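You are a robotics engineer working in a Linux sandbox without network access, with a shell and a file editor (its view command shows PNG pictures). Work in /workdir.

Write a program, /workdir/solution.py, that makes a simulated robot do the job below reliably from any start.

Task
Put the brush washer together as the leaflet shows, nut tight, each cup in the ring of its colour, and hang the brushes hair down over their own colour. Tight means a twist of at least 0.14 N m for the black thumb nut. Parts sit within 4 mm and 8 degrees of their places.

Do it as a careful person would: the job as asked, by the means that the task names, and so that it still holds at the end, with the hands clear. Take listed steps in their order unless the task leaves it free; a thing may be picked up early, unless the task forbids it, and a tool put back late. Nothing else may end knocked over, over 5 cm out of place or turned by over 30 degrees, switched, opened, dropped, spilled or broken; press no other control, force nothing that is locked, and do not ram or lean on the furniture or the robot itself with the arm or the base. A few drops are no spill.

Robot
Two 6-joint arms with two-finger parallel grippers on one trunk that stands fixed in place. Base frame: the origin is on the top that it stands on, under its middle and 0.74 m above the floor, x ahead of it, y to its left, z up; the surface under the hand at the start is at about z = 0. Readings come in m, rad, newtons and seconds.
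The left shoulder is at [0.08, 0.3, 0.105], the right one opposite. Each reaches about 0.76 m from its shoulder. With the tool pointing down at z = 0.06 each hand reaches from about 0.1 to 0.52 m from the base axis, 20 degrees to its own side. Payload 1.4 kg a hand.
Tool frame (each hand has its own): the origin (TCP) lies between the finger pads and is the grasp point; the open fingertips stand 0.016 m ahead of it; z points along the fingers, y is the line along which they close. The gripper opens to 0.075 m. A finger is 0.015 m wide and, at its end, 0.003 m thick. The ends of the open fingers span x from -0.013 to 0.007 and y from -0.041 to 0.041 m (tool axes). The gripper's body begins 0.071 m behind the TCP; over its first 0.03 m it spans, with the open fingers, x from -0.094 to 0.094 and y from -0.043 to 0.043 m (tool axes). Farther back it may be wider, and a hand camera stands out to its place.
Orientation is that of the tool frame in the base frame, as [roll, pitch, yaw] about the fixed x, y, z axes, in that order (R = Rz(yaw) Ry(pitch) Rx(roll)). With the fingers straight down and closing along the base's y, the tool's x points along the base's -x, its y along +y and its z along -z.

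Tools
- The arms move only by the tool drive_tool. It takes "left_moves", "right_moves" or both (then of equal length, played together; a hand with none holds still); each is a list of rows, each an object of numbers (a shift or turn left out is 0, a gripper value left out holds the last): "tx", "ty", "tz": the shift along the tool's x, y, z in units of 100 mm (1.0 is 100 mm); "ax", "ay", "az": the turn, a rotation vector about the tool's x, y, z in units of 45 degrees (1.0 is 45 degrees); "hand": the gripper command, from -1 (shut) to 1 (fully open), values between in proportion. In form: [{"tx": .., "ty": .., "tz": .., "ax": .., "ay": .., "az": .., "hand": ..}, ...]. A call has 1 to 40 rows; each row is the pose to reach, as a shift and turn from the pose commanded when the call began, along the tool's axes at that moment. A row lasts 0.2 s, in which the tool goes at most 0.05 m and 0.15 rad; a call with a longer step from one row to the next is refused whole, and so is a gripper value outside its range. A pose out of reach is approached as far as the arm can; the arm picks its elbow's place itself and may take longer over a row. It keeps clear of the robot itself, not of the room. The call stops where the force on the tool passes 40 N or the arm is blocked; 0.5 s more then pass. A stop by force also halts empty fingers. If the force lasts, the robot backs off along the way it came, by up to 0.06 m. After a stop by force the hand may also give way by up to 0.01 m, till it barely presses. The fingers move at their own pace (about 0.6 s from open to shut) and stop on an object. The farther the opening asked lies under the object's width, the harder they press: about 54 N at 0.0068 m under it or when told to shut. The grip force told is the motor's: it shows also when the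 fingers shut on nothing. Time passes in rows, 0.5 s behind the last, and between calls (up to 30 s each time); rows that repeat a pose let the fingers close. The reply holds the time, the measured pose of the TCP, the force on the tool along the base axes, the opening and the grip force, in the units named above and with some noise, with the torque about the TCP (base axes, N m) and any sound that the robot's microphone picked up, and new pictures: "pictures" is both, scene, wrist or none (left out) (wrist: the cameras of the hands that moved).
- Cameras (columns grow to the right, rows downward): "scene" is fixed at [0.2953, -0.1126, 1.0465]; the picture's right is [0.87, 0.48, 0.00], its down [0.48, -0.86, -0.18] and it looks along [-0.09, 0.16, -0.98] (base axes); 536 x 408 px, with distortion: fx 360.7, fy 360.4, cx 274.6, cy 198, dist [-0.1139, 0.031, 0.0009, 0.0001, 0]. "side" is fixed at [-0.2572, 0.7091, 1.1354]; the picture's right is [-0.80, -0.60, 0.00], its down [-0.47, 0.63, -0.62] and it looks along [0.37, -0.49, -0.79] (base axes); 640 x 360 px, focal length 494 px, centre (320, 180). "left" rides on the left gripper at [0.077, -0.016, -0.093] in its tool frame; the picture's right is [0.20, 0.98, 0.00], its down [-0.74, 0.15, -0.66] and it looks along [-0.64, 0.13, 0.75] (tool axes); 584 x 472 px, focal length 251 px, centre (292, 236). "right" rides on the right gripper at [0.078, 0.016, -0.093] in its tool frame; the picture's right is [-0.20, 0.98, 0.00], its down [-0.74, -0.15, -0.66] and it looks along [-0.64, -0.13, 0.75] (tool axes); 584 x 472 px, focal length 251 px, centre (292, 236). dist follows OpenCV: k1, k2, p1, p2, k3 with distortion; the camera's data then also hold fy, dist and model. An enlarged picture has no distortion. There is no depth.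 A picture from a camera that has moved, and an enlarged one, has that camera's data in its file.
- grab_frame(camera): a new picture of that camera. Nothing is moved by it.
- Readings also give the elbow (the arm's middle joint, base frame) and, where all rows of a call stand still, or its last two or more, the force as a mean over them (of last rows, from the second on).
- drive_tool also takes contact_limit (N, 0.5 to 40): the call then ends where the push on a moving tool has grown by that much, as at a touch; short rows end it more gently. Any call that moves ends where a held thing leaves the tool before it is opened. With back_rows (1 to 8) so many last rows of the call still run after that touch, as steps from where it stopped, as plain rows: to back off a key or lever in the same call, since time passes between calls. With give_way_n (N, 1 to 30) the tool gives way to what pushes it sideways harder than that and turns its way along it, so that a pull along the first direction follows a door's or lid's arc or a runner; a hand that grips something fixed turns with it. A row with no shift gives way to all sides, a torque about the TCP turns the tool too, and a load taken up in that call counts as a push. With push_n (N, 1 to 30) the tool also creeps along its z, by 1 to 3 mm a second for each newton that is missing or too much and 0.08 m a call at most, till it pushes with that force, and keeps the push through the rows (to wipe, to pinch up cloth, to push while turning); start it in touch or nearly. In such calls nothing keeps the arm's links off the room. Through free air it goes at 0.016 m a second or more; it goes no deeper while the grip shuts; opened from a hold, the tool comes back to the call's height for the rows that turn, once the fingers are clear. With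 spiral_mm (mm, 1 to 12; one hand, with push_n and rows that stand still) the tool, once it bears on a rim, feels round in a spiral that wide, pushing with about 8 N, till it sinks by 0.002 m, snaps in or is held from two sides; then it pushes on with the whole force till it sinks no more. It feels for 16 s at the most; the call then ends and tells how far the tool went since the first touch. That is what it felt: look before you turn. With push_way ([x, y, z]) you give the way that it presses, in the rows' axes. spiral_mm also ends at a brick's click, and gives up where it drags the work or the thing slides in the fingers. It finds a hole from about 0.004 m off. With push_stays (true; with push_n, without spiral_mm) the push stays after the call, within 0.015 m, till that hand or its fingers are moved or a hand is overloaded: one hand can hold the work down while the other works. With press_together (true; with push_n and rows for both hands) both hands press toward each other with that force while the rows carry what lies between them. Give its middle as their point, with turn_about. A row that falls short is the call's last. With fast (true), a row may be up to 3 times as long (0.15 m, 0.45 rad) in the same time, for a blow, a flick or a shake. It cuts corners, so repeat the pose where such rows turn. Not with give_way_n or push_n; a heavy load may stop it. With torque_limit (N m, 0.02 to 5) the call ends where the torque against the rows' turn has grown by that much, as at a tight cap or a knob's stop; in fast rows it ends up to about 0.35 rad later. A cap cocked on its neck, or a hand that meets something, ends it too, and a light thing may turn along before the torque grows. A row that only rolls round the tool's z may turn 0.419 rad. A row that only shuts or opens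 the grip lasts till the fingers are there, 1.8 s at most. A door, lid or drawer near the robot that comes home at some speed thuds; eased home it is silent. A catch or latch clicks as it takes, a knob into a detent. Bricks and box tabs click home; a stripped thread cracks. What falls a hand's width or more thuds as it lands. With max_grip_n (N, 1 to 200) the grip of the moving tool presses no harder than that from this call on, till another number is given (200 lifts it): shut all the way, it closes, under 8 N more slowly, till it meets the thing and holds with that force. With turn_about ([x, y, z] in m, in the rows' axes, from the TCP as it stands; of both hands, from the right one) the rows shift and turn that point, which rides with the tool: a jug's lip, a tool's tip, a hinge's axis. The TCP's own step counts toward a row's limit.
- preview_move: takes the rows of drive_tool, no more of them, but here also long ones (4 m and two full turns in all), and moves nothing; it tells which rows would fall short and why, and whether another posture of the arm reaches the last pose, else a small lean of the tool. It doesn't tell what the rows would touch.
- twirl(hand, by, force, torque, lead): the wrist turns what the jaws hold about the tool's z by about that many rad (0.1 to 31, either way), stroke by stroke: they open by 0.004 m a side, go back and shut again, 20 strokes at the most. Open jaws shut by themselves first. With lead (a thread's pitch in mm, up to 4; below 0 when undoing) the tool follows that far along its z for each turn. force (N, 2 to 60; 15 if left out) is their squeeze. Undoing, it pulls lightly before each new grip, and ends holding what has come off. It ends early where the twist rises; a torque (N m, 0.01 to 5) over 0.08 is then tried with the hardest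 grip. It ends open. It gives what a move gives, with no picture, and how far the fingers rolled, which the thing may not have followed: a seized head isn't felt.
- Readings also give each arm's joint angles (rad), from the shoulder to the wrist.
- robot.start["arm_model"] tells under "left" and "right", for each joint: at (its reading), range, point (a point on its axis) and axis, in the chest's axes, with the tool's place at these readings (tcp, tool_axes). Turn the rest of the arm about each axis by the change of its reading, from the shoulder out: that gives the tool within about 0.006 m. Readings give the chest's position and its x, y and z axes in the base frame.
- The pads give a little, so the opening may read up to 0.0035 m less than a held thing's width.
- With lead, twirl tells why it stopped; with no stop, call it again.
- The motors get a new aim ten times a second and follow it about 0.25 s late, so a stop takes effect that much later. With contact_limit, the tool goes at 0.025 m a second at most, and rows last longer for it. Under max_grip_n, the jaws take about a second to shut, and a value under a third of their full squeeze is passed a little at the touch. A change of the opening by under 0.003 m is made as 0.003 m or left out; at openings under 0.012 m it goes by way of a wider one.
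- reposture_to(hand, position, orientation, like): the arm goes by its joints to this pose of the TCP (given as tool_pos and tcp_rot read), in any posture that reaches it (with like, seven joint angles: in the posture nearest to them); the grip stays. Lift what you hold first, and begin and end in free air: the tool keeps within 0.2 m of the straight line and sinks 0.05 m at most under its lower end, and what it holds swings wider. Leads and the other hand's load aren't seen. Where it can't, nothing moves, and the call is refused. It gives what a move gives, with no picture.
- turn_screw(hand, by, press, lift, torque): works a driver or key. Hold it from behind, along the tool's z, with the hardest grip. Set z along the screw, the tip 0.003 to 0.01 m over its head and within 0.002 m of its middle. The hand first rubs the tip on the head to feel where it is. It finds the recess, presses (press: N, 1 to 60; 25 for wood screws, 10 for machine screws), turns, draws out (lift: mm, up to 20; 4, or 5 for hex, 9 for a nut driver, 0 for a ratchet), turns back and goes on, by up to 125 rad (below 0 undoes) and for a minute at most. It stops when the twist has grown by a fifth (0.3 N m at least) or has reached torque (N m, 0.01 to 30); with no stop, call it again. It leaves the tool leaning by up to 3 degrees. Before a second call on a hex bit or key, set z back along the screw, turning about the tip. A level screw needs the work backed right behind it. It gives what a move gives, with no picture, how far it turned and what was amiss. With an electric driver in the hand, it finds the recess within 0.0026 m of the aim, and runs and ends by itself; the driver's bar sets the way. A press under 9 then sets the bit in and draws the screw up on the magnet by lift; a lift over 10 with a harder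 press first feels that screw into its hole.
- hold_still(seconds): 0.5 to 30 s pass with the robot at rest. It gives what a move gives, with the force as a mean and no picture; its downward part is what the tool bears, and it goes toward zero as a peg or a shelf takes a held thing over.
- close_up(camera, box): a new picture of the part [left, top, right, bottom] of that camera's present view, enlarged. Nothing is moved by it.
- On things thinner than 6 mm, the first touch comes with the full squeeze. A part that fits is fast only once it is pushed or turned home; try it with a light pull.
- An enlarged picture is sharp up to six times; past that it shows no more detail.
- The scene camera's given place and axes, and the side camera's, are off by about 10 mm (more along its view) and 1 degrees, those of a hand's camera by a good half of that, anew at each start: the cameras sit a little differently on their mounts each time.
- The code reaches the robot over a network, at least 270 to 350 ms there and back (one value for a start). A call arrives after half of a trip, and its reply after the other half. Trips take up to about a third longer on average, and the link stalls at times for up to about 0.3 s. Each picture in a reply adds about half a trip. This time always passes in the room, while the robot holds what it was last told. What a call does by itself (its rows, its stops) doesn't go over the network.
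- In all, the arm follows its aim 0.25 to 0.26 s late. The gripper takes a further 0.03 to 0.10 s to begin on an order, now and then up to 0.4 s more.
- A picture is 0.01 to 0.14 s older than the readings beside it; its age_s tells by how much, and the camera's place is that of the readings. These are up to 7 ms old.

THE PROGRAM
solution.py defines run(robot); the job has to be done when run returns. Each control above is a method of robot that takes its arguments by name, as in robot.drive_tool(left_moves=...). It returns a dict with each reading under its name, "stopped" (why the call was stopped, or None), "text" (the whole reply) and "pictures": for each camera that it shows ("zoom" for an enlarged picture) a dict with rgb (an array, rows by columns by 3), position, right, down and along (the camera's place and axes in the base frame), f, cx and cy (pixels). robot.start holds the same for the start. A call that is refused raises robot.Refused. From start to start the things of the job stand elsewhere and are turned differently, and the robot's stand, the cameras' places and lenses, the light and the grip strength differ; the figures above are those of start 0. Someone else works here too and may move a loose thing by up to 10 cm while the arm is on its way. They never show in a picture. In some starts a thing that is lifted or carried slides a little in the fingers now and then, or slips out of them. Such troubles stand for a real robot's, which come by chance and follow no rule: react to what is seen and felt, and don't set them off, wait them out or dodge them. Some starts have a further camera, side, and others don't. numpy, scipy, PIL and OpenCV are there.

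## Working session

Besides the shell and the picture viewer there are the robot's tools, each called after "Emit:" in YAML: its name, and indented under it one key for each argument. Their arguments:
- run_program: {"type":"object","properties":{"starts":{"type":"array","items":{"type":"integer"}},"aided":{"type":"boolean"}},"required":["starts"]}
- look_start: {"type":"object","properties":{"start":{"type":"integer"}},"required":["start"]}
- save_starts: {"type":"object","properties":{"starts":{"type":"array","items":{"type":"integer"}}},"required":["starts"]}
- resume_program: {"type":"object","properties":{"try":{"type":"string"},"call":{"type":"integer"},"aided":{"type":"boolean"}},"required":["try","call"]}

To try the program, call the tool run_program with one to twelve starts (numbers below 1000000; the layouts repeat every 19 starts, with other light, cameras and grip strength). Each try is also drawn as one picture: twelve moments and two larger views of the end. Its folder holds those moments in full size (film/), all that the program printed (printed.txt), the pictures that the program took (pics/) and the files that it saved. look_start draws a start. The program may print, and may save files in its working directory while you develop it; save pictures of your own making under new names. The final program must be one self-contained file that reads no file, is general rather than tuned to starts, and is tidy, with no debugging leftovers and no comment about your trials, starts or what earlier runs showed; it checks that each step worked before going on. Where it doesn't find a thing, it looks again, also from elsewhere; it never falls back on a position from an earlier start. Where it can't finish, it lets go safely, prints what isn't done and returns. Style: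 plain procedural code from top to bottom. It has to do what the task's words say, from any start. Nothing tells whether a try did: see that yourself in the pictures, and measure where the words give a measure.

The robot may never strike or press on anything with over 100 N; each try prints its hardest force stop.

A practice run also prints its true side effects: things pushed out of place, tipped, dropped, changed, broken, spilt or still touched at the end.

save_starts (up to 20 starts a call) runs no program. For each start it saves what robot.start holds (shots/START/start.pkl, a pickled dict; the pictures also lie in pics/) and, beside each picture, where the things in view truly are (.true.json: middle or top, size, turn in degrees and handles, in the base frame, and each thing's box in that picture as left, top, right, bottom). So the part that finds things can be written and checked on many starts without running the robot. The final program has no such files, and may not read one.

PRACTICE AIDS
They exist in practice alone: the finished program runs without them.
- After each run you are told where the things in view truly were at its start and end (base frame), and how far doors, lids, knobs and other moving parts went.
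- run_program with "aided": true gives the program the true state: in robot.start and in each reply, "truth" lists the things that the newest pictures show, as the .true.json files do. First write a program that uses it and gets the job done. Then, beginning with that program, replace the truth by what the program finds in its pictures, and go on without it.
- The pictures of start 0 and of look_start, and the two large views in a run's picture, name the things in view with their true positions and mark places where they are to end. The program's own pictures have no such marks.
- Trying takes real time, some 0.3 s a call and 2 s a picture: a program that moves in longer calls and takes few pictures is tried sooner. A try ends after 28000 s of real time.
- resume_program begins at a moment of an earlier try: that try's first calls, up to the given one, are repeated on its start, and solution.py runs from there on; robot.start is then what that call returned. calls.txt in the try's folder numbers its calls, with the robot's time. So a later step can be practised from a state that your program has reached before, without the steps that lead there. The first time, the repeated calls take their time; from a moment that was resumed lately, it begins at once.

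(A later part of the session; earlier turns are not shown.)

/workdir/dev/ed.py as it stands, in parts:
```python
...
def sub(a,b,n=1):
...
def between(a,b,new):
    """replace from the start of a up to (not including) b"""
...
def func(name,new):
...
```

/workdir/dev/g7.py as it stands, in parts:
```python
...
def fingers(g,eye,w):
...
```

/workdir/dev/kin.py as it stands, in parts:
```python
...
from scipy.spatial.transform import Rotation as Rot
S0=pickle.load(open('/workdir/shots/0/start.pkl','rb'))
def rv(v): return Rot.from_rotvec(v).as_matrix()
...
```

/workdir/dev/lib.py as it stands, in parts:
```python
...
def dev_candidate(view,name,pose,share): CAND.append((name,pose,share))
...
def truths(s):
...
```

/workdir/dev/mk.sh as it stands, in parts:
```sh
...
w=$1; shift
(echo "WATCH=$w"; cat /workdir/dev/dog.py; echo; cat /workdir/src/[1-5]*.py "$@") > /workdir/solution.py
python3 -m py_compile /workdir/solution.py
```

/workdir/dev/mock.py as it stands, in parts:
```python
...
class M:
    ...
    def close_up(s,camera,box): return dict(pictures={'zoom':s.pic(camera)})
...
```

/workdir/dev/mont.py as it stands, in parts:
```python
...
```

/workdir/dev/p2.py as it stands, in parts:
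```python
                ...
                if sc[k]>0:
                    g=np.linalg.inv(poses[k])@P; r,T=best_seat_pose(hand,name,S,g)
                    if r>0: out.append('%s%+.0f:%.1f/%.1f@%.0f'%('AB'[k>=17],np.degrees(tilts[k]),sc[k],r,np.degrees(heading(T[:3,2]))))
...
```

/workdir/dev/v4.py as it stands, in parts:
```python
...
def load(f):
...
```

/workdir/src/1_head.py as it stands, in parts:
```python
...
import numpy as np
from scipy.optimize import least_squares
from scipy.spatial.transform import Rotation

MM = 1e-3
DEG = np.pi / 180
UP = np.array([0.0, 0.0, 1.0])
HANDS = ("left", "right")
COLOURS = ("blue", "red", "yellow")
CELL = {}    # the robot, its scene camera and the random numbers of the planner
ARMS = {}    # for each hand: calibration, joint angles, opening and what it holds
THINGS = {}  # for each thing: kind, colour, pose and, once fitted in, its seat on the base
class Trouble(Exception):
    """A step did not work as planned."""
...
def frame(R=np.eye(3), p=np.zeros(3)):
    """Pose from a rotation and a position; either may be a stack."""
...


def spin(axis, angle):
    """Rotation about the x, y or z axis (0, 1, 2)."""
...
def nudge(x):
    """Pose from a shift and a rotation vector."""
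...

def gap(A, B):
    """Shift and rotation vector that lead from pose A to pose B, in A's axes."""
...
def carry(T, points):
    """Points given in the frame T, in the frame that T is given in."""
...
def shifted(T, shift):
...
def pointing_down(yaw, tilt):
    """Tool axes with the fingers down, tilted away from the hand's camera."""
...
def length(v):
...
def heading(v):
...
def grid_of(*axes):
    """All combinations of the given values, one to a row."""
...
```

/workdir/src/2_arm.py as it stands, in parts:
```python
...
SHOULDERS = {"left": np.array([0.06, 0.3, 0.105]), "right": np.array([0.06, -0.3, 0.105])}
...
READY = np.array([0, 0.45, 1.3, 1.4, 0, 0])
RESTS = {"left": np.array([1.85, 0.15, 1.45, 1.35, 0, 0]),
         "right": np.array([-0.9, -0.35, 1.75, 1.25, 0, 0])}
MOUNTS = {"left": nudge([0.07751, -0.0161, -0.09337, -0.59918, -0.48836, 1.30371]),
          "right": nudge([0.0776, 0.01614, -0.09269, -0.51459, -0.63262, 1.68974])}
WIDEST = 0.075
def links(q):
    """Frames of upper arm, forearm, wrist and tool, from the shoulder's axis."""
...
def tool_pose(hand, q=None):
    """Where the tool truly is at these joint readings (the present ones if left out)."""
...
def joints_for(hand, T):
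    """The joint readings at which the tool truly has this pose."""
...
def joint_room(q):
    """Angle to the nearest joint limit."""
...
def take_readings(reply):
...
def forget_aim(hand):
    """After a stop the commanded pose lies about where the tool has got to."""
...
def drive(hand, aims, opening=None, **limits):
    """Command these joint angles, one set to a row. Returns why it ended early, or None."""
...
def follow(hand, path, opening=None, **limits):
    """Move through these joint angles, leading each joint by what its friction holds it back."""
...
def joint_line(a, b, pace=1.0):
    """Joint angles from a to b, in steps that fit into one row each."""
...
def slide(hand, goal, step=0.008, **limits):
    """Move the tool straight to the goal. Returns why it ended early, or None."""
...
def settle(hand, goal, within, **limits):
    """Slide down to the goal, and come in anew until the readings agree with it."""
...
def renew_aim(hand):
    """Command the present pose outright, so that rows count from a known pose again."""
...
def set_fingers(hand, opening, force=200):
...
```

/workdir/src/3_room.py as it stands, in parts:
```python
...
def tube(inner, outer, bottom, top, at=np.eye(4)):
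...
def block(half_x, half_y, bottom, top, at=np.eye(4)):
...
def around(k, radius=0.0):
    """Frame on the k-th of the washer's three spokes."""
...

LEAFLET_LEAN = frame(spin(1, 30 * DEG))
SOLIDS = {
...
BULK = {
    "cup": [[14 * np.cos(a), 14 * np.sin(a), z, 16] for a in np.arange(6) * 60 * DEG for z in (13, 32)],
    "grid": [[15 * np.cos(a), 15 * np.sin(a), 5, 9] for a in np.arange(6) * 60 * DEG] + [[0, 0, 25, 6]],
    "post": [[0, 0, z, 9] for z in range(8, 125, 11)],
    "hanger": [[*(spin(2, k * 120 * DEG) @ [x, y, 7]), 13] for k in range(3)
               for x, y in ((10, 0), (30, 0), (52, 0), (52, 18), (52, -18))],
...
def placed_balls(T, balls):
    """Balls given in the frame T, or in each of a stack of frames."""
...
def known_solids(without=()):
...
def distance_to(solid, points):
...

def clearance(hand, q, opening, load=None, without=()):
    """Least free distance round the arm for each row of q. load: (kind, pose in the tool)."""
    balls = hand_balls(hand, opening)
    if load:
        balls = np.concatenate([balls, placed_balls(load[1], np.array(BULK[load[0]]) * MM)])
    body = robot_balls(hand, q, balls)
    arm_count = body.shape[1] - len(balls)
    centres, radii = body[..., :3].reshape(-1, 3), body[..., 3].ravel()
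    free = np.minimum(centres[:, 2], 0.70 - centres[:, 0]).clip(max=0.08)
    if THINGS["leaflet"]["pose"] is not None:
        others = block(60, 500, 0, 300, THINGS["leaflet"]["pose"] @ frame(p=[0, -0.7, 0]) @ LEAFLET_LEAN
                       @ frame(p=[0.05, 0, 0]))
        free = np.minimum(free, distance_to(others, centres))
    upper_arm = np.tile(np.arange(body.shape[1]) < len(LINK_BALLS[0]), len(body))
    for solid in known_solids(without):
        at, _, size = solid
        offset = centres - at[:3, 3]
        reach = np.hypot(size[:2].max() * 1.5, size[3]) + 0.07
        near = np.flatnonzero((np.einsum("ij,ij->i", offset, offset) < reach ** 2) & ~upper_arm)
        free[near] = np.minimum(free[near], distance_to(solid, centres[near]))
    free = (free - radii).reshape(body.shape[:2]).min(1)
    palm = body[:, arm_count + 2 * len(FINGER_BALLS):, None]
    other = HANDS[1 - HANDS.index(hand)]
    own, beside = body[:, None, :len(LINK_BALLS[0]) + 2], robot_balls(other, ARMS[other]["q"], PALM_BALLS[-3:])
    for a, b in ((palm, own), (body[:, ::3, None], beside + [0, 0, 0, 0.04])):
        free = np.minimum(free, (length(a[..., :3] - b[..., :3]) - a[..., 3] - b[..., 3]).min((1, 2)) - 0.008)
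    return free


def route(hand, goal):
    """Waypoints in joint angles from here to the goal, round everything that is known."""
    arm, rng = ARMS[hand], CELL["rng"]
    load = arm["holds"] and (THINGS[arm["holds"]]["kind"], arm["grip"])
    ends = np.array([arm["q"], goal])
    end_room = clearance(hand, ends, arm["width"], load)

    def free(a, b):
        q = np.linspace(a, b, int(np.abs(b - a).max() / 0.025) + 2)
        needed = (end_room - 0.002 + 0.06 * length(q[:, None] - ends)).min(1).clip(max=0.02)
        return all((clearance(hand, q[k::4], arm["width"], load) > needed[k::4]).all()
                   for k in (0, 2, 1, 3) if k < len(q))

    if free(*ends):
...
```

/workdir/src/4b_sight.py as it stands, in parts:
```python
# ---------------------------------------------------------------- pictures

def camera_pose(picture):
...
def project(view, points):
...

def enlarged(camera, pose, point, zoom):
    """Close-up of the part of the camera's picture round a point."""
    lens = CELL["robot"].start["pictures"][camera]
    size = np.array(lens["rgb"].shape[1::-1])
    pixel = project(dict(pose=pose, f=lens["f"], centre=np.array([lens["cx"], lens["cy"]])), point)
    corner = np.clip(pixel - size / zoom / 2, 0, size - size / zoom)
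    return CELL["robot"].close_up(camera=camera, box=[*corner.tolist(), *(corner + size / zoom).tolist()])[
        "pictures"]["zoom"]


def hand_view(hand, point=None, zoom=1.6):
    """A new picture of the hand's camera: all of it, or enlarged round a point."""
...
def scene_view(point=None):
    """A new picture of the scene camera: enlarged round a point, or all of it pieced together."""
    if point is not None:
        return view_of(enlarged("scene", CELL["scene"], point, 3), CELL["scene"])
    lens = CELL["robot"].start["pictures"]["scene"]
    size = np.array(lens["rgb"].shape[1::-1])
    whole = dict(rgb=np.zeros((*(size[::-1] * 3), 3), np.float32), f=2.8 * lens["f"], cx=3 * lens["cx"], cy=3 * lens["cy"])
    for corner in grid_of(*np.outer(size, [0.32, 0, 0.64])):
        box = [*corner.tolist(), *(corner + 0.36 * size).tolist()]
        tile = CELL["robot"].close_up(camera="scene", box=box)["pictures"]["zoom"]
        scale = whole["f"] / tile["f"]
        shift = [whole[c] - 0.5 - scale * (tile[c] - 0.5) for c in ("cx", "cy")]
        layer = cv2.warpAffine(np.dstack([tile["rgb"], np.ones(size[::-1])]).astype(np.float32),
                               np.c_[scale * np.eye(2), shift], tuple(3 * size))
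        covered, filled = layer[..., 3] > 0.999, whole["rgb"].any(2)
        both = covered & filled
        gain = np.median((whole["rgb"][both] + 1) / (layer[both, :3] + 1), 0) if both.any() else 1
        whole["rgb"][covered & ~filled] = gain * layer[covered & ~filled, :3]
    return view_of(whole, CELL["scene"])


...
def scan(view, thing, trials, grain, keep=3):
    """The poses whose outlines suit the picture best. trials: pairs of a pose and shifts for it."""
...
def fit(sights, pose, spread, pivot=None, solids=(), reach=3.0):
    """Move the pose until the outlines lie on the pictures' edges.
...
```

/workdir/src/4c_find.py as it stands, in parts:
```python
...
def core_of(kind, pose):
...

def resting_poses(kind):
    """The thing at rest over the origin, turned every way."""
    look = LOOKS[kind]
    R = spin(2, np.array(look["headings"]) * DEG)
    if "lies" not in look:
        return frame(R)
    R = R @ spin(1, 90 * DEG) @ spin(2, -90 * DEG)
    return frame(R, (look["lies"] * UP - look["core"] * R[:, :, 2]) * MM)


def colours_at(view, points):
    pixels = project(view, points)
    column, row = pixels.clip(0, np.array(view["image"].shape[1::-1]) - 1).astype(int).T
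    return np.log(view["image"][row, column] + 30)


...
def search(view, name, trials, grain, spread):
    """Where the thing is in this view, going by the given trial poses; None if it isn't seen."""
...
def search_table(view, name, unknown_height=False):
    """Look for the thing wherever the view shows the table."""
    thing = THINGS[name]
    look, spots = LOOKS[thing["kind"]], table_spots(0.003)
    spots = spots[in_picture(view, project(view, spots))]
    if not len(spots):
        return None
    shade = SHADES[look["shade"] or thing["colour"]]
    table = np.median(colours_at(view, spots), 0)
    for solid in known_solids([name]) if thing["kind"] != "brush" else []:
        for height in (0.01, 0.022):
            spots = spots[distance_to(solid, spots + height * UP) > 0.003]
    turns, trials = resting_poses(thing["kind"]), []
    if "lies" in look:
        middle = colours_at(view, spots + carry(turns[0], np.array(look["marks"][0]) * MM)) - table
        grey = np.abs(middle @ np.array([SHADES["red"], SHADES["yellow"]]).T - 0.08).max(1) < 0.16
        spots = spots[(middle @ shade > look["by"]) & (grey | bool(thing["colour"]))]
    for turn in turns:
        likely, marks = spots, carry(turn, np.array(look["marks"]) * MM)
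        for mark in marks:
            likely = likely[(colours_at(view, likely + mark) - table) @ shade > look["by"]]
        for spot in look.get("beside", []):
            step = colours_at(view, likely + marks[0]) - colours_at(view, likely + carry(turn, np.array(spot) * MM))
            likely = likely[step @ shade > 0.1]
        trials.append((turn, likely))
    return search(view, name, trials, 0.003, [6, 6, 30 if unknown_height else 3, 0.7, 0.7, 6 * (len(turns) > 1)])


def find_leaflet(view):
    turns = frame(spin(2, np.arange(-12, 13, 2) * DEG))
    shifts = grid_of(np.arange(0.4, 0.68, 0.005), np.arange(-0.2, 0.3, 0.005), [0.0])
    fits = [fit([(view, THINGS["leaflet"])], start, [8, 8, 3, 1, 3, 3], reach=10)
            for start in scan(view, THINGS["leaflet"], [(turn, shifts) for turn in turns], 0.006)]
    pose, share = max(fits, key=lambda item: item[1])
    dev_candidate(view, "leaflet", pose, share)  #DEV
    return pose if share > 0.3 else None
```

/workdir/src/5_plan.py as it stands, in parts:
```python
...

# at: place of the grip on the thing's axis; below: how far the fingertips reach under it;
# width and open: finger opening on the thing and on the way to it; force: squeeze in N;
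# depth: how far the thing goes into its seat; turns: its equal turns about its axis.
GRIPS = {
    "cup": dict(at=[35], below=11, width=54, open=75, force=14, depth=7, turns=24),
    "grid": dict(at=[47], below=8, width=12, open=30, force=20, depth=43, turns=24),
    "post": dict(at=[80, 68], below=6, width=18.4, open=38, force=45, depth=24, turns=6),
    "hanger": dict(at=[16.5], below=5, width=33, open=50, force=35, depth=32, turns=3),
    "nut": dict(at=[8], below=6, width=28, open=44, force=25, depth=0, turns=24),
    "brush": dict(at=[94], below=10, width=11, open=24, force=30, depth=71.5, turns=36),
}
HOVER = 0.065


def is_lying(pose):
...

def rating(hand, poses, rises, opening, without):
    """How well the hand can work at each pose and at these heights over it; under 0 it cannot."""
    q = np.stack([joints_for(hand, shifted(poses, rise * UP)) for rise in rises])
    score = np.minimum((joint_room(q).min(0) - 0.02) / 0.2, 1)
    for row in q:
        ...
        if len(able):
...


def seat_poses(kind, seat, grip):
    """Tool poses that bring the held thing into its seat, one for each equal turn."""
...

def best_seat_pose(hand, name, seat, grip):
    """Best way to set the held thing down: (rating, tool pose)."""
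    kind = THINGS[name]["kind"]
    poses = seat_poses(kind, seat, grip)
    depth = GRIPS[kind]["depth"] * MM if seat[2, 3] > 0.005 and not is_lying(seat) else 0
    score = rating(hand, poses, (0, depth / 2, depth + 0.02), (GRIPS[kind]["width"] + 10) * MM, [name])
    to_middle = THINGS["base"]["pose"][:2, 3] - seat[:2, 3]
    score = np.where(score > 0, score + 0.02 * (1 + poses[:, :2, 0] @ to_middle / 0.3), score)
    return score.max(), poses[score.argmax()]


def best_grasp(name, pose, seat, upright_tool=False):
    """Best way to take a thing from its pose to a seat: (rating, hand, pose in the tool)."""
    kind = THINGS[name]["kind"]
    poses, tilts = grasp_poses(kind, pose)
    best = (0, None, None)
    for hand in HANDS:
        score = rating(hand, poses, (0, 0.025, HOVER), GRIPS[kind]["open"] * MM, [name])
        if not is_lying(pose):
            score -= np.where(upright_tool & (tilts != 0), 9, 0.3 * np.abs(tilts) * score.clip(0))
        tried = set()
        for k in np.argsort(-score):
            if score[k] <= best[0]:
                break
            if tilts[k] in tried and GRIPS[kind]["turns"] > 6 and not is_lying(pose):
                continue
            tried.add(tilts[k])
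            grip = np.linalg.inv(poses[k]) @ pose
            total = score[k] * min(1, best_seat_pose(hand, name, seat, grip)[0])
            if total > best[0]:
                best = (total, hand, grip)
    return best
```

```bash
cd /workdir/dev; python3 - <<'E'
from ed import *
sub('for height in (0.01, 0.022):','for height in (0.004, 0.022):')
# lenses kept in CELL
func('enlarged','''
def enlarged(camera, pose, point, zoom):
    """Close-up of the part of the camera's picture round a point."""
    lens = CELL["lenses"][camera]
    size = lens["size"]
    corner = np.clip(project(dict(lens, pose=pose), point) - size / zoom / 2, 0, size - size / zoom)
    box = [*corner.tolist(), *(corner + size / zoom).tolist()]
    return CELL["robot"].close_up(camera=camera, box=box)["pictures"]["zoom"]
''')
sub('''    lens = CELL["robot"].start["pictures"]["scene"]
    size = np.array(lens["rgb"].shape[1::-1])
    whole = dict(rgb=np.zeros((*(size[::-1] * 3), 3), np.float32), f=2.8 * lens["f"], cx=3 * lens["cx"], cy=3 * lens["cy"])
''','''    lens = CELL["lenses"]["scene"]
    size, (cx, cy) = lens["size"], 3 * lens["centre"]
    whole = dict(rgb=np.zeros((*(size[::-1] * 3), 3), np.float32), f=2.8 * lens["f"], cx=cx, cy=cy)
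''')
sub('def clearance(hand, q, opening, load=None, without=()):','def clearance(hand, q, opening, load=None, without=(), floor=0.0):')
sub('free = np.minimum(centres[:, 2], 0.70','free = np.minimum(centres[:, 2] - floor, 0.70')
sub('end_room = clearance(hand, ends, arm["width"], load)','end_room = clearance(hand, ends, arm["width"], load, floor=HEADROOM)')
sub('clearance(hand, q[k::4], arm["width"], load) >','clearance(hand, q[k::4], arm["width"], load, floor=HEADROOM) >')
sub('LEAFLET_LEAN = frame','HEADROOM = 0.045  # on its way the arm keeps over whatever may stand on the table\nLEAFLET_LEAN = frame')
func('resting_poses','''
def resting_poses(kind):
    """The thing at rest over the origin, turned every way."""
    look = LOOKS[kind]
    R = spin(2, np.array(look["headings"]) * DEG)
    if "lies" not in look:
        return frame(R)
    R = R @ spin(1, 90 * DEG) @ spin(2, -90 * DEG)
    return frame(R, (look["lies"] * UP - look["core"] * R[:, :, 2]) * MM)


def turned_about(pose, point, angle):
    """The pose turned about the vertical through a point."""
    return frame(spin(2, angle), point) @ frame(p=-point) @ pose
''')
between('def find_leaflet',None,'''def search_near(view, name, wide=False):
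    """Look for the thing where it should be, or within a hand's breadth of there."""
    thing = THINGS[name]
    kind, pose = thing["kind"], thing["pose"]
    oriented = len(LOOKS[kind]["headings"]) > 1
    turns = np.array(LOOKS[kind]["headings"] if wide else [0, -4, 4] if oriented else [0]) * DEG
    reach, grain = (0.12, 0.004) if wide else (0.02, 0.002)
    steps = np.arange(-reach, reach + 1e-6, grain)
    trials = [(turned_about(pose, core_of(kind, pose), turn), grid_of(steps, steps, [0.0])) for turn in turns]
    loose = 2.5 if is_lying(pose) else 1
    return search(view, name, trials, grain, [6, 6, loose, 0.2 * loose, 0.2 * loose, 5 * oriented])


def find_leaflet(view):
    shifts = grid_of(np.arange(0.4, 0.68, 0.007), np.arange(-0.2, 0.3, 0.007), [0.0])
    trials = [(frame(spin(2, turn * DEG)), shifts) for turn in range(-12, 13, 3)]
    fits = [fit([(view, THINGS["leaflet"])], start, [8, 8, 3, 1, 3, 3], reach=10)
            for start in scan(view, THINGS["leaflet"], trials, 0.008)]
    pose, share = max(fits, key=lambda item: item[1])
    dev_candidate(view, "leaflet", pose, share)  #DEV
    return pose if share > 0.4 else None


def note_pose(name, pose):
    """Remember where a thing is; what is seated on the base goes along with it."""
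    if name == "base" and THINGS[name]["pose"] is not None:
        change = pose @ np.linalg.inv(THINGS[name]["pose"])
        for thing in THINGS.values():
            if thing["seated"]:
                thing["pose"] = change @ thing["pose"]
    THINGS[name]["pose"] = pose


def level(pose, height=0.0):
    return frame(spin(2, heading(pose[:3, 0])), [*pose[:2, 3], height])


def note_rack():
    """The rack is known from the brushes that lie in it."""
    for thing in THINGS.values():
        if thing["kind"] == "brush" and thing["pose"] is not None:
            tip = frame(spin(2, heading(thing["pose"][:3, 2])), thing["pose"][:3, 3] * [1, 1, 0])
            CELL["rack"] += [block(half, 16, 0, top, tip @ frame(p=[x * MM, 0, 0]))
                             for x, half, top in ((85, 40, 5), (57, 4, 22), (114, 4, 22))]


''')
E
cat > /workdir/src/5b_calib.py <<'E'
# ---------------------------------------------------------------- calibration

def calibrate_camera(hand):
    """Find how the camera sits on the hand from pictures of the fingers."""
    arm, sights = ARMS[hand], []
    for opening in (0.03, WIDEST):
        width = set_fingers(hand, opening)
        view = hand_view(hand, carry(tool_pose(hand), [0, 0, -0.008]), 1.25)
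        sights.append((dict(view, pose=MOUNTS[hand], balls=()), dict(kind="fingers", opening=width)))
    steps = np.arange(-0.0165, 0.017, 0.0015)
    starts = [start for view, fingers in sights
              for start in scan(view, fingers, [(np.eye(4), grid_of(steps, steps, steps))], 0.001, keep=2)]
    fits = [fit(sights, start, [8, 8, 8, 0.5, 0.5, 0.5], np.eye(4), reach=2.5) for start in starts]
    seen, share = max(fits, key=lambda item: item[1])
    dev_note("fingers", hand, share, gap(np.eye(4), seen) / ([MM] * 3 + [DEG] * 3), views=sights, pose=seen)  #DEV
    if share < 0.6:
        raise Trouble(f"the {hand} camera does not show the fingers")
    arm["mount"] = np.linalg.inv(seen) @ MOUNTS[hand]


def viewpoints(hand, point, count, distances=(0.2, 0.3)):
    """Joint angles, unlike each other, at which the hand's camera shows the point over the fingers."""
    rng = CELL["rng"]
    R = pointing_down(rng.uniform(-np.pi, np.pi, 4000), rng.uniform(-30, 50, 4000) * DEG) \
        @ spin(0, rng.uniform(-25, 25, 4000) * DEG)
    ahead = ARMS[hand]["mount"][:3, 3] + np.outer(rng.uniform(*distances, 4000), [-0.36, 0, 0.93])
    poses = frame(R, point - np.einsum("nij,nj->ni", R, ahead))
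    q = joints_for(hand, poses)
    q = q[(joint_room(q) > 0.1) & (np.abs(q[:, 4]) < 1.1) & (np.abs(q[:, 5]) < 1.6)][:150]
    q = q[clearance(hand, q, WIDEST, floor=HEADROOM) > 0.025] if len(q) else q
    if not len(q):
        raise Trouble("there is no place to look from")
    chosen = [q[length(q - READY).argmin()]]
    while len(chosen) < count:
        chosen.append(q[length((q[:, None] - chosen) * [2, 2, 2, 1.5, 1, 0.7]).min(1).argmax()])
    ordered = chosen[:1]
    for _ in chosen[1:]:
        ordered.append(min((c for c in chosen if not any(c is d for d in ordered)),
                           key=lambda c: length(c - ordered[-1])))
    return ordered


def solve_arm(hand, sightings, mount):
    """Fit joint offsets, shoulder and camera to the base as seen from several postures. Returns the worst miss."""
    arm, base = ARMS[hand], THINGS["base"]["pose"]
    q, seen = (np.array(column) for column in zip(*sightings))
    spread = np.r_[np.array([0.5, 0.5, 1, 3, 1.5, 2.5]) * DEG, [0.01] * 3, [0.0006] * 3, [0.25 * DEG] * 3,
                   0.04, 0.04, 4 * DEG]
    noise = np.r_[0.0005, 0.0005, 0.0007, [0.25 * DEG] * 3]

    def unpack(x):
        x = x * spread
        return x[:6], SHOULDERS[hand] + x[6:9], mount @ nudge(x[9:15]), base @ nudge([*x[15:17], 0, 0, 0, x[17]])

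    def misses(x):
        offsets, origin, camera, pose = unpack(x)
        at_ready = links(READY + offsets)[3][:3, 3] + origin - links(READY)[3][:3, 3] - SHOULDERS[hand]
        return np.r_[(gap(pose, shifted(links(q + offsets)[3], origin) @ camera @ seen) / noise).ravel(),
                     x, at_ready / 0.004]

    solution = least_squares(misses, np.zeros(len(spread)), max_nfev=30)
    arm["offsets"], arm["origin"], arm["mount"], pose = unpack(solution.x)
    note_pose("base", pose)
    dev_note("solve", hand, len(q), np.abs(solution.fun[:6 * len(q)]).max(), arm["offsets"] / DEG, (arm["origin"] - SHOULDERS[hand]) / MM, solution.x[9:15], pose[:2, 3] / MM)  #DEV
    return np.abs(solution.fun[:6 * len(q)]).max()


def calibrate_arm(hand):
    """Look at the base from several sides to learn where the tool truly is at given readings."""
    arm, base = ARMS[hand], THINGS["base"]
    mount, sightings = arm["mount"], []
    arm.update(offsets=np.zeros(6), origin=SHOULDERS[hand])
    try:
        for q in viewpoints(hand, base["pose"][:3, 3], 5):
            travel(hand, q)
            view = hand_view(hand, base["pose"][:3, 3], 1.3)
            reach = 0.06 if len(sightings) < 2 else 0.03
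            steps = np.arange(-reach, reach + 1e-6, 0.004)
            trials = [(turned_about(base["pose"], base["pose"][:3, 3], turn * DEG),
                       grid_of(steps, steps, np.arange(-2, 3) * reach / 4)) for turn in (-6, 0, 6)]
            pose = search(view, "base", trials, 0.004, [15, 15, 15, 5, 5, 5])
            if pose is None:
                raise Trouble("the base is not where it was")
            pose = fit([(view, base)], pose, [15, 15, 15, 5, 5, 5], reach=2)[0]
            sightings.append((arm["q"], np.linalg.inv(view["pose"]) @ pose))
            if solve_arm(hand, sightings, mount) > 5:
                raise Trouble("the views of the base do not agree")
    except Trouble:
        arm.update(offsets=np.zeros(6), origin=SHOULDERS[hand], mount=mount)
        raise


E
cat > /workdir/src/6_job.py <<'E'
# ---------------------------------------------------------------- looking round

def rest(hand):
    if np.abs(ARMS[hand]["q"] - RESTS[hand]).max() > 0.1:
        travel(hand, RESTS[hand])


def work_with(hand):
    """Make room for this hand."""
    rest(HANDS[1 - HANDS.index(hand)])


def survey():
    """Find all things with the scene camera, whose height is taken from the size of the base."""
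    for hand in HANDS:
        rest(hand)
    view = scene_view()
    base = search_table(view, "base", unknown_height=True)
    if base is not None:
        sight = base[:3, 3] - view["pose"][:3, 3]
        view["pose"] = CELL["scene"] = shifted(view["pose"], -sight * base[2, 3] / sight[2])
    THINGS["leaflet"]["pose"] = find_leaflet(view)
    for kind in ("base", "cup", "grid", "hanger", "brush", "post", "nut"):
        for name, thing in THINGS.items():
            if thing["kind"] == kind:
                thing["pose"] = search_table(view, name)
        if kind == "brush":
            note_rack()
    CELL["area"] = [thing["pose"][:2, 3] for name, thing in THINGS.items()
                    if thing["pose"] is not None and name != "leaflet"]
    dev_survey(view)  #DEV


def align_scene_camera():
    """Shift the scene camera, and all that it saw, to where the hand's camera saw the base."""
    base = THINGS["base"]["pose"]
    seen = search_near(scene_view(base[:3, 3]), "base", wide=True)
    shift = np.zeros(3) if seen is None else (base - seen)[:3, 3] * [1, 1, 0]
    dev_note("align", shift / MM)  #DEV
    if length(shift) < 0.05:
        CELL["scene"] = shifted(CELL["scene"], shift)
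        CELL["rack"] = [(shifted(at, shift), *shape) for at, *shape in CELL["rack"]]
        for name, thing in THINGS.items():
            if name != "base" and thing["pose"] is not None:
                thing["pose"] = shifted(thing["pose"], shift)


def find(name):
    """Look for a thing that is not where it was: from above, then with the hands' cameras."""
    thing = THINGS[name]
    for hand in HANDS:
        rest(hand)
    last = thing["pose"] if thing["pose"] is not None else thing["last"]
    pose = None if last is None else search_table(scene_view(last[:3, 3]), name)
    if pose is None:
        pose = search_table(scene_view(), name)
    spots = grid_of([0.2, 0.42], [-0.2, 0.05, 0.3, 0.48], [0.0])
    for spot in sorted(spots, key=lambda spot: 0 if last is None else length(spot - last[:3, 3])):
        if pose is None:
            hand = HANDS[spot[1] < 0]
            work_with(hand)
            travel(hand, viewpoints(hand, spot, 1, (0.25, 0.35))[0])
            pose = search_table(hand_view(hand), name)
    if pose is None:
        raise Trouble(f"the {name} is nowhere to be seen")
    note_pose(name, pose)
    thing["lost"] = False


def look_at(hand, name, view=None):
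    """Take the thing's pose from the hand's camera. Returns how far it is from where it was thought to be."""
    thing = THINGS[name]
    before = thing["pose"]
    pose = search_near(view or hand_view(hand, core_of(thing["kind"], before)), name)
    if pose is None:
        pose = search_near(hand_view(hand), name, wide=True)
    if pose is None:
        thing["lost"] = True
        raise Trouble(f"the {name} is not where it was")
    note_pose(name, pose)
    dev_seen(name, before, pose)  #DEV
    return length(gap(before, pose) * [1, 1, 1, 0, 0, 0]) + 0.06 * length(gap(before, pose)[3:])


def grip_pivot(hand):
    """Frame at the grip, in the tool's: z along the held thing, y across the fingers."""
    arm = ARMS[hand]
    axis, origin = arm["grip"][:3, 2], arm["grip"][:3, 3]
    across = np.cross([0, 1, 0], axis) / length(np.cross([0, 1, 0], axis))
    pads = np.array([0, 0, 0.008])
    return frame(np.array([across, np.cross(axis, across), axis]).T, origin + axis * (axis @ (pads - origin)))


def look_in_hand(hand, view):
    """Take from the picture how the held thing sits in the fingers."""
    arm, tool = ARMS[hand], tool_pose(hand)
    thing = THINGS[arm["holds"]]
    spread = [1.5, 0.4, 1.5, 0.7, 3, GRIPS[thing["kind"]]["twist"]]
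    pivot, held = tool @ grip_pivot(hand), tool @ arm["grip"]
    pose, share = fit([(view, thing)], held, spread, pivot)
    if share < 0.75:
        steps = np.arange(-0.012, 0.0121, 0.0015)
        shifts = grid_of(steps, [0.0], steps) @ pivot[:3, :3].T
        trials = [(pivot @ frame(spin(1, turn * DEG)) @ np.linalg.inv(pivot) @ held, shifts) for turn in range(-24, 25, 3)]
        for start in scan(view, thing, trials, 0.0015):
            other = fit([(view, thing)], start, spread, pivot)
            if other[1] > share + 0.15:
                pose, share = other
    dev_held(hand, view, pose, share, gap(pivot, pose @ np.linalg.inv(held) @ pivot))  #DEV
    if share > 0.4:
        arm["grip"] = np.linalg.inv(tool) @ pose


# ---------------------------------------------------------------- taking and setting down

def check_hold(hand):
    """Raise if the thing has left the fingers."""
    arm = ARMS[hand]
    name = arm["holds"]
    if name and arm["width"] < 0.55 * GRIPS[THINGS[name]["kind"]]["width"] * MM:
        THINGS[name].update(last=tool_pose(hand) @ arm["grip"], lost=True)
        arm["holds"] = None
        raise Trouble(f"the {name} has slipped out of the fingers")


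def pick(hand, name, grip):
    arm, thing = ARMS[hand], THINGS[name]
    sizes = GRIPS[thing["kind"]]
    work_with(hand)
    hover = shifted(thing["pose"] @ np.linalg.inv(grip), HOVER * UP)
    travel(hand, joints_for(hand, hover), sizes["open"] * MM)
    if look_at(hand, name) > 0.02:
        raise Trouble(f"the {name} has been moved")
    tool = thing["pose"] @ np.linalg.inv(grip)
    slide(hand, shifted(tool, 0.7 * HOVER * UP))
    stop = settle(hand, tool, (1.8, 1.8, 1.5), contact_limit=6)
    if stop and tool_pose(hand)[2, 3] > tool[2, 3] + 0.003:
        slide(hand, shifted(tool, HOVER * UP))
        raise Trouble(f"the fingers met something on their way down to the {name}")
    width = set_fingers(hand, 0, sizes["force"])
    dev_note("gripped", name, width / MM, gap(tool, tool_pose(hand)) / ([MM] * 3 + [DEG] * 3))  #DEV
    if not -4.5 < width / MM - sizes["width"] < 2:
        set_fingers(hand, sizes["open"] * MM)
        slide(hand, shifted(tool, HOVER * UP))
        raise Trouble(f"the fingers have not got the {name}")
    arm.update(holds=name, grip=np.linalg.inv(tool_pose(hand)) @ thing["pose"])
    arm["grip"] = shifted(arm["grip"], [0, -grip_pivot(hand)[1, 3], 0])
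    thing.update(pose=None, seated=False)
    slide(hand, shifted(tool, HOVER * UP), 0.012)
    check_hold(hand)
    look_in_hand(hand, hand_view(hand, carry(tool_pose(hand), np.zeros(3)), 1.25))


def let_go(hand):
    """Open the fingers a little and draw them clear of the thing."""
    arm, tool = ARMS[hand], tool_pose(hand)
    name = arm["holds"]
    thing = THINGS[name]
    thing["pose"], arm["holds"] = tool @ arm["grip"], None
    set_fingers(hand, min(WIDEST, (GRIPS[thing["kind"]]["width"] + 11) * MM))
    standing_rod = thing["kind"] in ("post", "brush") and not is_lying(thing["pose"])
    ways = [-0.04 * tool[:3, 2], -0.03 * tool[:3, 2] + 0.02 * UP] if standing_rod else \
        [HOVER * UP, 0.045 * UP, 0.03 * UP, 0.015 * UP]
    rooms = [joint_room(joints_for(hand, shifted(tool, way))) for way in ways]
    slide(hand, shifted(tool, ways[np.argmax(np.minimum(rooms, 0))]), 0.01)


def lay_down(hand, spot):
    """Set the held thing on the table, to take it anew."""
    arm = ARMS[hand]
    name = arm["holds"]
    tool = best_seat_pose(hand, name, spot, arm["grip"])[1]
    travel(hand, joints_for(hand, shifted(tool, HOVER * UP)))
    check_hold(hand)
    slide(hand, shifted(tool, 0.012 * UP))
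    slide(hand, shifted(tool, -0.0015 * UP), 0.004, contact_limit=4)
    check_hold(hand)
    dev_note("laid", name, gap(tool, tool_pose(hand)) / ([MM] * 3 + [DEG] * 3))  #DEV
    if tool_pose(hand)[2, 3] > tool[2, 3] + 0.008:
        slide(hand, shifted(tool, HOVER * UP))
        CELL["rack"].append(tube(0, 30, 0, 30, frame(p=spot[:3, 3] * [1, 1, 0])))
        raise Trouble("something lies on the spot")
    let_go(hand)
    look_at(hand, name)


def seat_of(name):
    thing = THINGS[name]
    return THINGS[thing["host"]]["pose"] @ thing["seat"]


def sight_seat(hand, name):
    """Look at the washer and the held thing in one picture."""
    host = THINGS[name]["host"]
    middle = (seat_of(name)[:3, 3] + THINGS["base"]["pose"][:3, 3] + 2 * tool_pose(hand)[:3, 3]) / 4
    view = hand_view(hand, middle, 1.15)
    look_in_hand(hand, view)
    THINGS[name]["pose"] = tool_pose(hand) @ ARMS[hand]["grip"]
    try:
        base = search_near(view, "base")
        if base is not None:
            note_pose("base", base)
        if host != "base" or base is None:
            look_at(hand, host, view)
    finally:
        THINGS[name]["pose"] = None


def bring_over_seat(hand, name):
    """Hold the thing just over its seat. Returns the tool's pose with the thing home."""
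    arm, depth = ARMS[hand], GRIPS[THINGS[name]["kind"]]["depth"] * MM
    tool = best_seat_pose(hand, name, seat_of(name), arm["grip"])[1]
    turn = np.linalg.inv(seat_of(name)) @ tool @ arm["grip"]
    work_with(hand)
    travel(hand, joints_for(hand, within_reach(hand, shifted(tool, (depth + 0.02) * UP))))
    for _ in range(4):
        check_hold(hand)
        sight_seat(hand, name)
        tool = level(seat_of(name), seat_of(name)[2, 3]) @ turn @ np.linalg.inv(arm["grip"])
        above = shifted(tool, (depth + 0.005) * UP)
        off = gap(tool_pose(hand) @ arm["grip"], above @ arm["grip"])
        dev_note("over", name, off / ([MM] * 3 + [DEG] * 3))  #DEV
        if length(off[:2]) > 0.02:
            raise Trouble("the washer has been moved")
        if length(off[:2]) < 0.002 and abs(off[2]) < 0.005 and length(off[3:]) < 2 * DEG:
            return tool
        settle(hand, within_reach(hand, above), (1.2, 1.2, 2.5), contact_limit=5)
    raise Trouble(f"the {name} does not come to rest over its seat")


def insert(hand, name):
    """Lower the held thing into its seat and let go of it."""
    arm, thing = ARMS[hand], THINGS[name]
    depth = GRIPS[thing["kind"]]["depth"] * MM
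    tool = bring_over_seat(hand, name)
    slide(hand, shifted(tool, -0.002 * UP), 0.004, contact_limit=5)
    check_hold(hand)
    short = tool_pose(hand)[2, 3] - tool[2, 3]
    dev_note("lowered", name, (tool_pose(hand) - tool)[:3, 3] / MM)  #DEV
    if short > 0.0028:
        feel_in(hand)
        check_hold(hand)
        short = tool_pose(hand)[2, 3] - tool[2, 3]
        dev_note("felt", name, (tool_pose(hand) - tool)[:3, 3] / MM)  #DEV
    if short > 0.0028:
        slide(hand, shifted(tool, (depth + 0.015) * UP))
        raise Trouble(f"the {name} does not go into its seat")
    let_go(hand)
    check_seated(hand, name)


def feel_in(hand):
    arm = ARMS[hand]
    drive(hand, np.array([arm["aim"]] * 2), push_n=8, spiral_mm=3, push_way=(-tool_pose(hand)[2, :3]).tolist())
    forget_aim(hand)


def check_seated(hand, name):
    thing = THINGS[name]
    seat = seat_of(name)
    view = hand_view(hand, core_of(thing["kind"], seat), 1.15)
    pose, share = fit([(view, thing)], thing["pose"], [3, 3, 3, 3, 3, 3], solids=known_solids([name]), reach=4)
    off = np.r_[pose[:3, 3] - seat[:3, 3], np.arccos(min(1, pose[2, 2]))]
    dev_checked(view, name, pose, share, off)  #DEV
    thing.update(pose=frame(level(pose)[:3, :3], [*pose[:2, 3], seat[2, 3]]), seated=True)


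def fit_in(name):
    """Bring one thing to its seat, whatever happens to it on the way."""
    thing = THINGS[name]
    for _ in range(8):
        try:
            for needed in ("base", name):
                if THINGS[needed]["lost"] or THINGS[needed]["pose"] is None and holder_of(needed) is None:
                    find(needed)
            hand = holder_of(name)
            if hand is None:
                _, hand, grip = best_grasp(name, thing["pose"], seat_of(name))
                if hand is None:
                    _, hand, grip = best_grasp(name, thing["pose"], None)
                if hand is None:
                    raise Trouble(f"no hand can take the {name}")
                pick(hand, name, grip)
            if best_seat_pose(hand, name, seat_of(name), ARMS[hand]["grip"])[0] <= 0:
                lay_down(hand, relay_spot(hand, name, seat_of(name)))
                continue
            (screw_on if name == "nut" else insert)(hand, name)
            return True
        except Trouble as trouble:
            print(f"{name}: {trouble}")
            dev_trouble(name, trouble)  #DEV
    return False


def holder_of(name):
    return next((hand for hand in HANDS if ARMS[hand]["holds"] == name), None)


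def screw_on(hand, name):
    bring_over_seat(hand, name)
    dev_nut(hand)  #DEV


# ---------------------------------------------------------------- the job

def start_up(robot):
    cv2.setNumThreads(1)
    pictures = robot.start["pictures"]
    CELL.update(robot=robot, rng=np.random.default_rng(0), rack=[], scene=camera_pose(pictures["scene"]), lenses={
        camera: dict(size=np.array(picture["rgb"].shape[1::-1]), f=picture["f"], centre=np.array([picture["cx"], picture["cy"]]))
        for camera, picture in pictures.items()})
    for hand in HANDS:
        ARMS[hand] = dict(offsets=np.zeros(6), origin=SHOULDERS[hand], mount=MOUNTS[hand], holds=None, grip=None)
    take_readings(robot.start)
    for hand in HANDS:
        forget_aim(hand)

    def add(name, kind, colour=None, host=None, seat=None):
        THINGS[name] = dict(kind=kind, colour=colour, host=host, seat=seat, pose=None, last=None, lost=False, seated=False)

    add("leaflet", "leaflet")
    add("base", "base")
    for k, colour in enumerate(COLOURS):
        add(f"{colour} cup", "cup", colour, "base", around(k, 52) @ frame(p=[0, 0, 0.012]))
    for colour in COLOURS:
        add(f"grid for the {colour} cup", "grid", None, f"{colour} cup", frame(p=[0, 0, 0.002]))
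    add("post", "post", None, "base", frame(p=[0, 0, 0.012]))
    add("hanger", "hanger", None, "post", frame(p=[0, 0, 0.094]))
    add("nut", "nut", None, "hanger", frame(p=[0, 0, 0.032]))
    for k, colour in enumerate(COLOURS):
        for which, side in zip(("first", "second"), (-1, 1) if k < 2 else (1, -1)):
            add(f"{which} {colour} brush", "brush", colour, "hanger", around(k, 52) @ frame(p=[0, side * 0.015, -0.0615]))


def prepare():
    survey()
    for hand in HANDS:
        work_with(hand)
        for _ in range(4):
            try:
                if THINGS["base"]["pose"] is None or THINGS["base"]["lost"]:
                    find("base")
                calibrate_camera(hand)
                calibrate_arm(hand)
                break
            except Trouble as trouble:
                print(f"{hand} arm: {trouble}")
                THINGS["base"]["lost"] = True
        if hand == "left":
            rest(hand)
            align_scene_camera()


E
python3 - <<'E'
import sys; sys.path.insert(0,'/workdir/dev')
from ed import *
func('travel','''
def travel(hand, goal, opening=None):
    """Go to these joint angles through free air, setting the fingers on the way."""
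    arm = ARMS[hand]
    if joint_room(goal) < -0.06:
        raise Trouble("the pose is out of reach")
    if not arm["aim_known"]:
        renew_aim(hand)
    path = [arm["q"]]
    for waypoint in route(hand, goal):
        line = joint_line(path[-1], waypoint, 0.75 if arm["holds"] else 1.0)
        path += [*line, waypoint]
    stop = follow(hand, path[1:], opening)
    check_hold(hand)
    if stop:
        raise Trouble(f"the {hand} arm was stopped on its way: {stop}")
''')
between('# at: place of the grip','HOVER = 0.065','''# at: place of the grip on the thing's axis; below: how far the fingertips reach under it;
# width and open: finger opening on the thing and on the way to it; force: squeeze in N;
# depth: how far the thing goes into its seat; turns: its equal turns about its axis;
# twist: how many degrees it may turn about that axis as the fingers close.
GRIPS = {
    "cup": dict(at=[35], below=11, width=54, open=75, force=14, depth=7, turns=24, twist=0),
    "grid": dict(at=[47], below=8, width=12, open=30, force=20, depth=43, turns=24, twist=0),
    "post": dict(at=[80, 68], below=6, width=18.4, open=38, force=45, depth=24, turns=6, twist=8),
    "hanger": dict(at=[16.5], below=5, width=33, open=50, force=35, depth=32, turns=3, twist=3),
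    "nut": dict(at=[8], below=6, width=28, open=44, force=25, depth=0, turns=24, twist=0),
    "brush": dict(at=[94, 132], below=10, width=10.5, open=24, force=30, depth=71.5, turns=36, twist=0),
}
''')
func('best_seat_pose','''
def best_seat_pose(hand, name, seat, grip):
    """Best way to set the held thing down: (rating, tool pose)."""
    kind = THINGS[name]["kind"]
    poses = seat_poses(kind, seat, grip)
    on_washer = seat[2, 3] > 0.008 and not is_lying(seat)
    opening = (GRIPS[kind]["width"] + 11) * MM
    if kind == "nut" and on_washer:
        upright = poses[0, 2, 2] < -np.cos(5 * DEG)
        room = np.nan_to_num(np.abs(joints_for(hand, poses)[:, 5]), nan=9)
        score = np.minimum(rating(hand, poses, [-0.012], opening, [name], -0.15), 1 - room / 2) * upright
        return score.max(), poses[score.argmax()]
    top = GRIPS[kind]["depth"] * MM + 0.008 if on_washer else 0.03
    score = rating(hand, poses, (0, top / 2, top), opening, [name])
    to_middle = THINGS["base"]["pose"][:2, 3] - seat[:2, 3]
    score = np.where(score > 0, score + 0.02 * (1 - poses[:, :2, 0] @ to_middle / 0.3), score)
    return score.max(), poses[score.argmax()]


def within_reach(hand, tool):
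    """The pose, or one with the held thing in the same place and the tool tilted until the arm can reach it."""
    grip = ARMS[hand]["grip"]
    point = (tool @ grip)[:3, 3]
    sideways = np.cross(point - SHOULDERS[hand], UP) / length((point - SHOULDERS[hand])[:2])
    for tilt in np.arange(0, 26) * DEG:
        pose = frame(p=point) @ nudge(np.r_[0, 0, 0, tilt * sideways]) @ frame(p=-point) @ tool
        if joint_room(joints_for(hand, pose)) > 0.005:
            return pose
    raise Trouble("the pose is out of reach")
''')
sub('def rating(hand, poses, rises, opening, without):','def rating(hand, poses, rises, opening, without, margin=0.02):')
sub('(joint_room(q).min(0) - 0.02) / 0.2','(joint_room(q).min(0) - margin) / 0.2')
sub('def best_grasp(name, pose, seat, upright_tool=False):','def best_grasp(name, pose, seat):')
sub('score -= np.where(upright_tool & (tilts != 0), 9, 0.3 * np.abs(tilts) * score.clip(0))','score -= 0.3 * np.abs(tilts) * score.clip(0)')
sub('''            total = score[k] * min(1, best_seat_pose(hand, name, seat, grip)[0])
''','''            total = score[k] * (1 - abs(tilts[k]) if seat is None else min(1, best_seat_pose(hand, name, seat, grip)[0]))
''')
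sub('''                best = (total, hand, grip)
    return best
''','''                best = (total, hand, grip)
    return best


def relay_spot(hand, name, seat):
    """A free pose on the table where this hand can set the held thing down and a hand can take it to its seat."""
    kind, grip = THINGS[name]["kind"], ARMS[hand]["grip"]
    turns = resting_poses(kind)
    if kind == "brush":
        turns = shifted(turns, -0.0125 * UP)
    if is_lying(turns[0]):
        turns = turns[::4] @ frame(spin(2, heading(-grip[2, :3]) - heading(turns[0, 2, :3])))
    spots = frame(p=grid_of(np.arange(0.14, 0.5, 0.03), np.arange(-0.15, 0.46, 0.03), [0.0]))
    spots = (spots[:, None] @ turns[:1 if not is_lying(turns[0]) else None]).reshape(-1, 4, 4)
    balls = placed_balls(spots, np.array(BULK[kind]) * MM)
    centres = balls[..., :3].reshape(-1, 3)
    free = np.min([distance_to(solid, centres) for solid in known_solids([name])], 0) - balls[..., 3].ravel()
    free[Delaunay(CELL["area"]).find_simplex(centres[:, :2]) < 0] = 0
    spots = spots[free.reshape(len(spots), -1).min(1) > 0.022]
    if is_lying(turns[0]) and len(spots):
        spots = spots[joint_room(joints_for(hand, spots @ np.linalg.inv(grip))) > 0.05]
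    best, order = (0, None), CELL["rng"].permutation(len(spots))
    for spot in spots[order[:60]]:
        score = min(1, best_seat_pose(hand, name, spot, grip)[0])
        if score > best[0]:
            score *= best_grasp(name, spot, seat)[0]
            best = max(best, (score, spot), key=lambda item: item[0])
        if best[0] > 0.6:
            break
    if best[1] is None:
        raise Trouble(f"there is no place to lay the {name} down")
    dev_note("relay", name, best[0], best[1][:3, 3] / MM, heading(best[1][:3, 2]) / DEG)  #DEV
    return best[1]
''')
sub('from scipy.optimize import least_squares\n','from scipy.optimize import least_squares\nfrom scipy.spatial import Delaunay\n')
E
cd /workdir/dev; cat > p3.py <<'E'
from lib import *
import lib
exec(open('/workdir/src/6_job.py').read(),lib.__dict__)
from lib import *
lib.dev_note=lambda *a,**k: None
class R: start=pickle.load(open('/workdir/shots/0/start.pkl','rb'))
LX=[.52,.50,.52,.545,.505,.50,.535,.56,.53,.55,.535,.525]
for s in map(int,sys.argv[1:]):
    THINGS.clear(); start_up(R); TR=truths(s); out=[]; t0=time.time()
    for h in HANDS: ARMS[h]['q']=RESTS[h]
    for n,t in THINGS.items():
        k=next((k for k,u in TR.items() if (u['kind'],u['colour'])==(t['kind'],t['colour'])),None)
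        if k: t['pose']=TR.pop(k)['pose']
    THINGS['leaflet']['pose']=frame(p=[LX[s] if s<12 else .53,0,0]); note_rack(); CELL['area']=[t['pose'][:2,3] for n,t in THINGS.items() if t['pose'] is not None and n!='leaflet']
    for n,t in THINGS.items():
        if not t['host']: continue
        S=seat_of(n); txt=''
        for k in range(2 if t['pose'] is not None else 0):
            sc,h,g=best_grasp(n,t['pose'],S); direct=h is not None and (sc>.15 or k)
            if not direct: sc,h,g=best_grasp(n,t['pose'],None)
            if h is None: txt+='NOPICK'; break
            T=t['pose']@np.linalg.inv(g); txt+='%s%.1f%+.0f'%(h[0],sc,np.degrees(np.arcsin(-T[2,0])))
            if direct: break
            ARMS[h].update(holds=n,grip=g)
            try: t['pose']=relay_spot(h,n,S); txt+='>'
            except Trouble as e: txt+='NOSPOT'; break
            finally: ARMS[h]['holds']=None
        out.append(txt.replace('0.','.')); t['pose']=S if n!='nut' else shifted(S,-.012*UP)
    print('%2d'%s,' '.join(out),'%.0fs'%(time.time()-t0))
E
(timeout 550 python3 p3.py 0 1 2 3 4 5 6 7 8 9 > /tmp/o1 2>&1 & timeout 550 python3 p3.py 10 11 12 13 14 15 16 17 18 >/tmp/o2 2>&1; wait); cat /tmp/o1 /tmp/o2
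```

```text
 0 r.9+16 r.9+16 r1.0+8 l.9+16 l.9+24 r.9+16 l.3-25 l.9+16 l.2-0 l.8+30 l.8+25 l.8+25 l.8+20 l.7+30 l.8+20 1s
 1 r.9-12 r.9-12 l1.0-0 l.9+16 l.9+16 r.9+16 l.3-0>l.4+40 l.9+16 r.2-12>l.2-0 l.8+30 l.8+25 l.8+25 l.8+20 l.7+30 l.8+20 18s
 2 l1.0-0 l.9+24 l1.0-0 l.9+24 l.9+16 r.9+16 l.3-5>l.4+45 l.9+16 r.3-0>l.2-0 l.5-15NOSPOT l.8+25 l.5+10 l.4+10 l.7-5NOSPOT l.6-10NOSPOT 19s
 3 l1.0+8 l1.0-0 l1.0-0 l.9+16 l.9+24 l.9+16 l.3-20 l.9+24 r.3-0>l.2-0 l.7-20 l.8-10 l.8+25 l.8+25 l.8+30 l.8+25 13s
 4 l1.0-0 r1.0-0 r1.0-0 r.9+16 r.9+16 r.5+8 r.4-35 l.9+16 r.3-0>l.2-0 l.8+30 l.5-10NOSPOT l.8+25 l.7-5NOSPOT l.7+30 l.8-0NOSPOT 11s
 5 r1.0-0 r1.0-0 l1.0-0 l.9+16 r.9+16 r.9+16 r.2-35 l.9+16 NOPICK l.7+5NOSPOT l.2+10 l.8+25 l.6-5NOSPOT l.7+30 l.7-5NOSPOT 3s
 6 l.9-12 r.9+16 l1.0-0 l.9+16 l.9+24 l.9+16 l.3-0>l.4+45 l.9+24 r.3-0>l.2-0 l.7+30 l.8+25 l.8+25 l.8+20 l.7+30 l.8+20 15s
 7 l1.0-0 l1.0-0 l1.0-0 l.9+16 l.9+24 r.9+24 l.3-0>l.4+45 l.8+32 l.2-12>l.2-0 l.7+5NOSPOT l.8+25 l.7+0NOSPOT l.8+25 l.8+0NOSPOT l.8+20 18s
 8 l1.0-0 r.9-12 r1.0-0 l.9+16 r.9+16 r.9+16 l.3+10>l.4+40 l.9+24 l.2-0 l.8+30 l.8+25 l.8+20 l.8+25 l.7+30 l.8+20 7s
 9 r1.0+8 r1.0+8 r1.0+8 r.9+16 l.9+16 r.9+16 r.4-30 l.9+24 r.3-0>l.2-0 l.7+30 l.8+25 l.8+20 l.8+20 l.7+30 l.8+25 12s
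10 l1.0-0 r.9+16 l1.0-0 l.9+16 r.4+8>l.9+16 r.9+16 l.3-0>l.4+45 l.9+16 l.2-0 l.7+30 l.8+25 l.8+25 l.8+25 l.7+30 l.8+20 8s
11 l.9-12 r.9+16 r1.0-0 l.9+24 l.9+16 r.9+16 l.3+5>l.4+45 l.9+24 r.3-0>l.2-0 l.7+30 l.8+25 l.8+25 l.8+20 l.8+30 l.8+20 16s
12 l.9+16 r.9+16 l1.0+8 l.9+24 l.9+16 r.9+16 l.2-15>l.4+45 l.9+16 l.2-0 l.7+30 l.8+20 l.8+25 l.8+25 l.7+30 l.8+20 7s
13 l1.0-0 r1.0+8 r1.0-0 l.9+16 r.9+16 r.9+16 l.3+10>r.4-35 l.9+16 l.2-0 l.8+30 l.6-10NOSPOT l.8+25 l.6-5NOSPOT l.7+30 l.8-0NOSPOT 9s
14 l.9+16 r.9+16 l1.0-0 l.9+24 r.9+24 r.9+16 l.2+15>l.4+40 l.9+16 l.2-0 l.7+30 l.8+25 l.8+25 l.8+25 l.7+30 l.8+25 7s
15 r.9+16 l1.0-0 l1.0-0 l.9+24 r.9+24 r.9+16 l.3-10>l.4+45 l.9+24 r.3-0>l.2-0 l.7+30 l.8+25 l.8+25 l.8+20 l.7+30 l.8+20 15s
16 l1.0-0 l.9+16 l1.0-0 l.9+16 l.9+24 l.9+24 l.3-0>l.4+40 l.9+16 r.3-0>l.2-0 l.7+5NOSPOT l.5+10 l.8+20 l.6-0NOSPOT l.8+30 l.8-0NOSPOT 16s
17 l.9+24 r.9+16 l1.0-0 l.9+24 l.9+16 r.9+16 l.3-0>l.4+45 l.9+16 r.3-0>l.2-0 l.8+30 l.8+25 l.8+25 l.8+20 l.7+30 l.8+20 16s
18 l.9-12 l.9+16 l1.0-0 l.9+16 l.9+16 l.9+24 l.4+45 l.9+16 l.2-0 l.7-15 l.8-10 l.3-20NOSPOT l.8+25 l.5+30 l.8+20 2s
```

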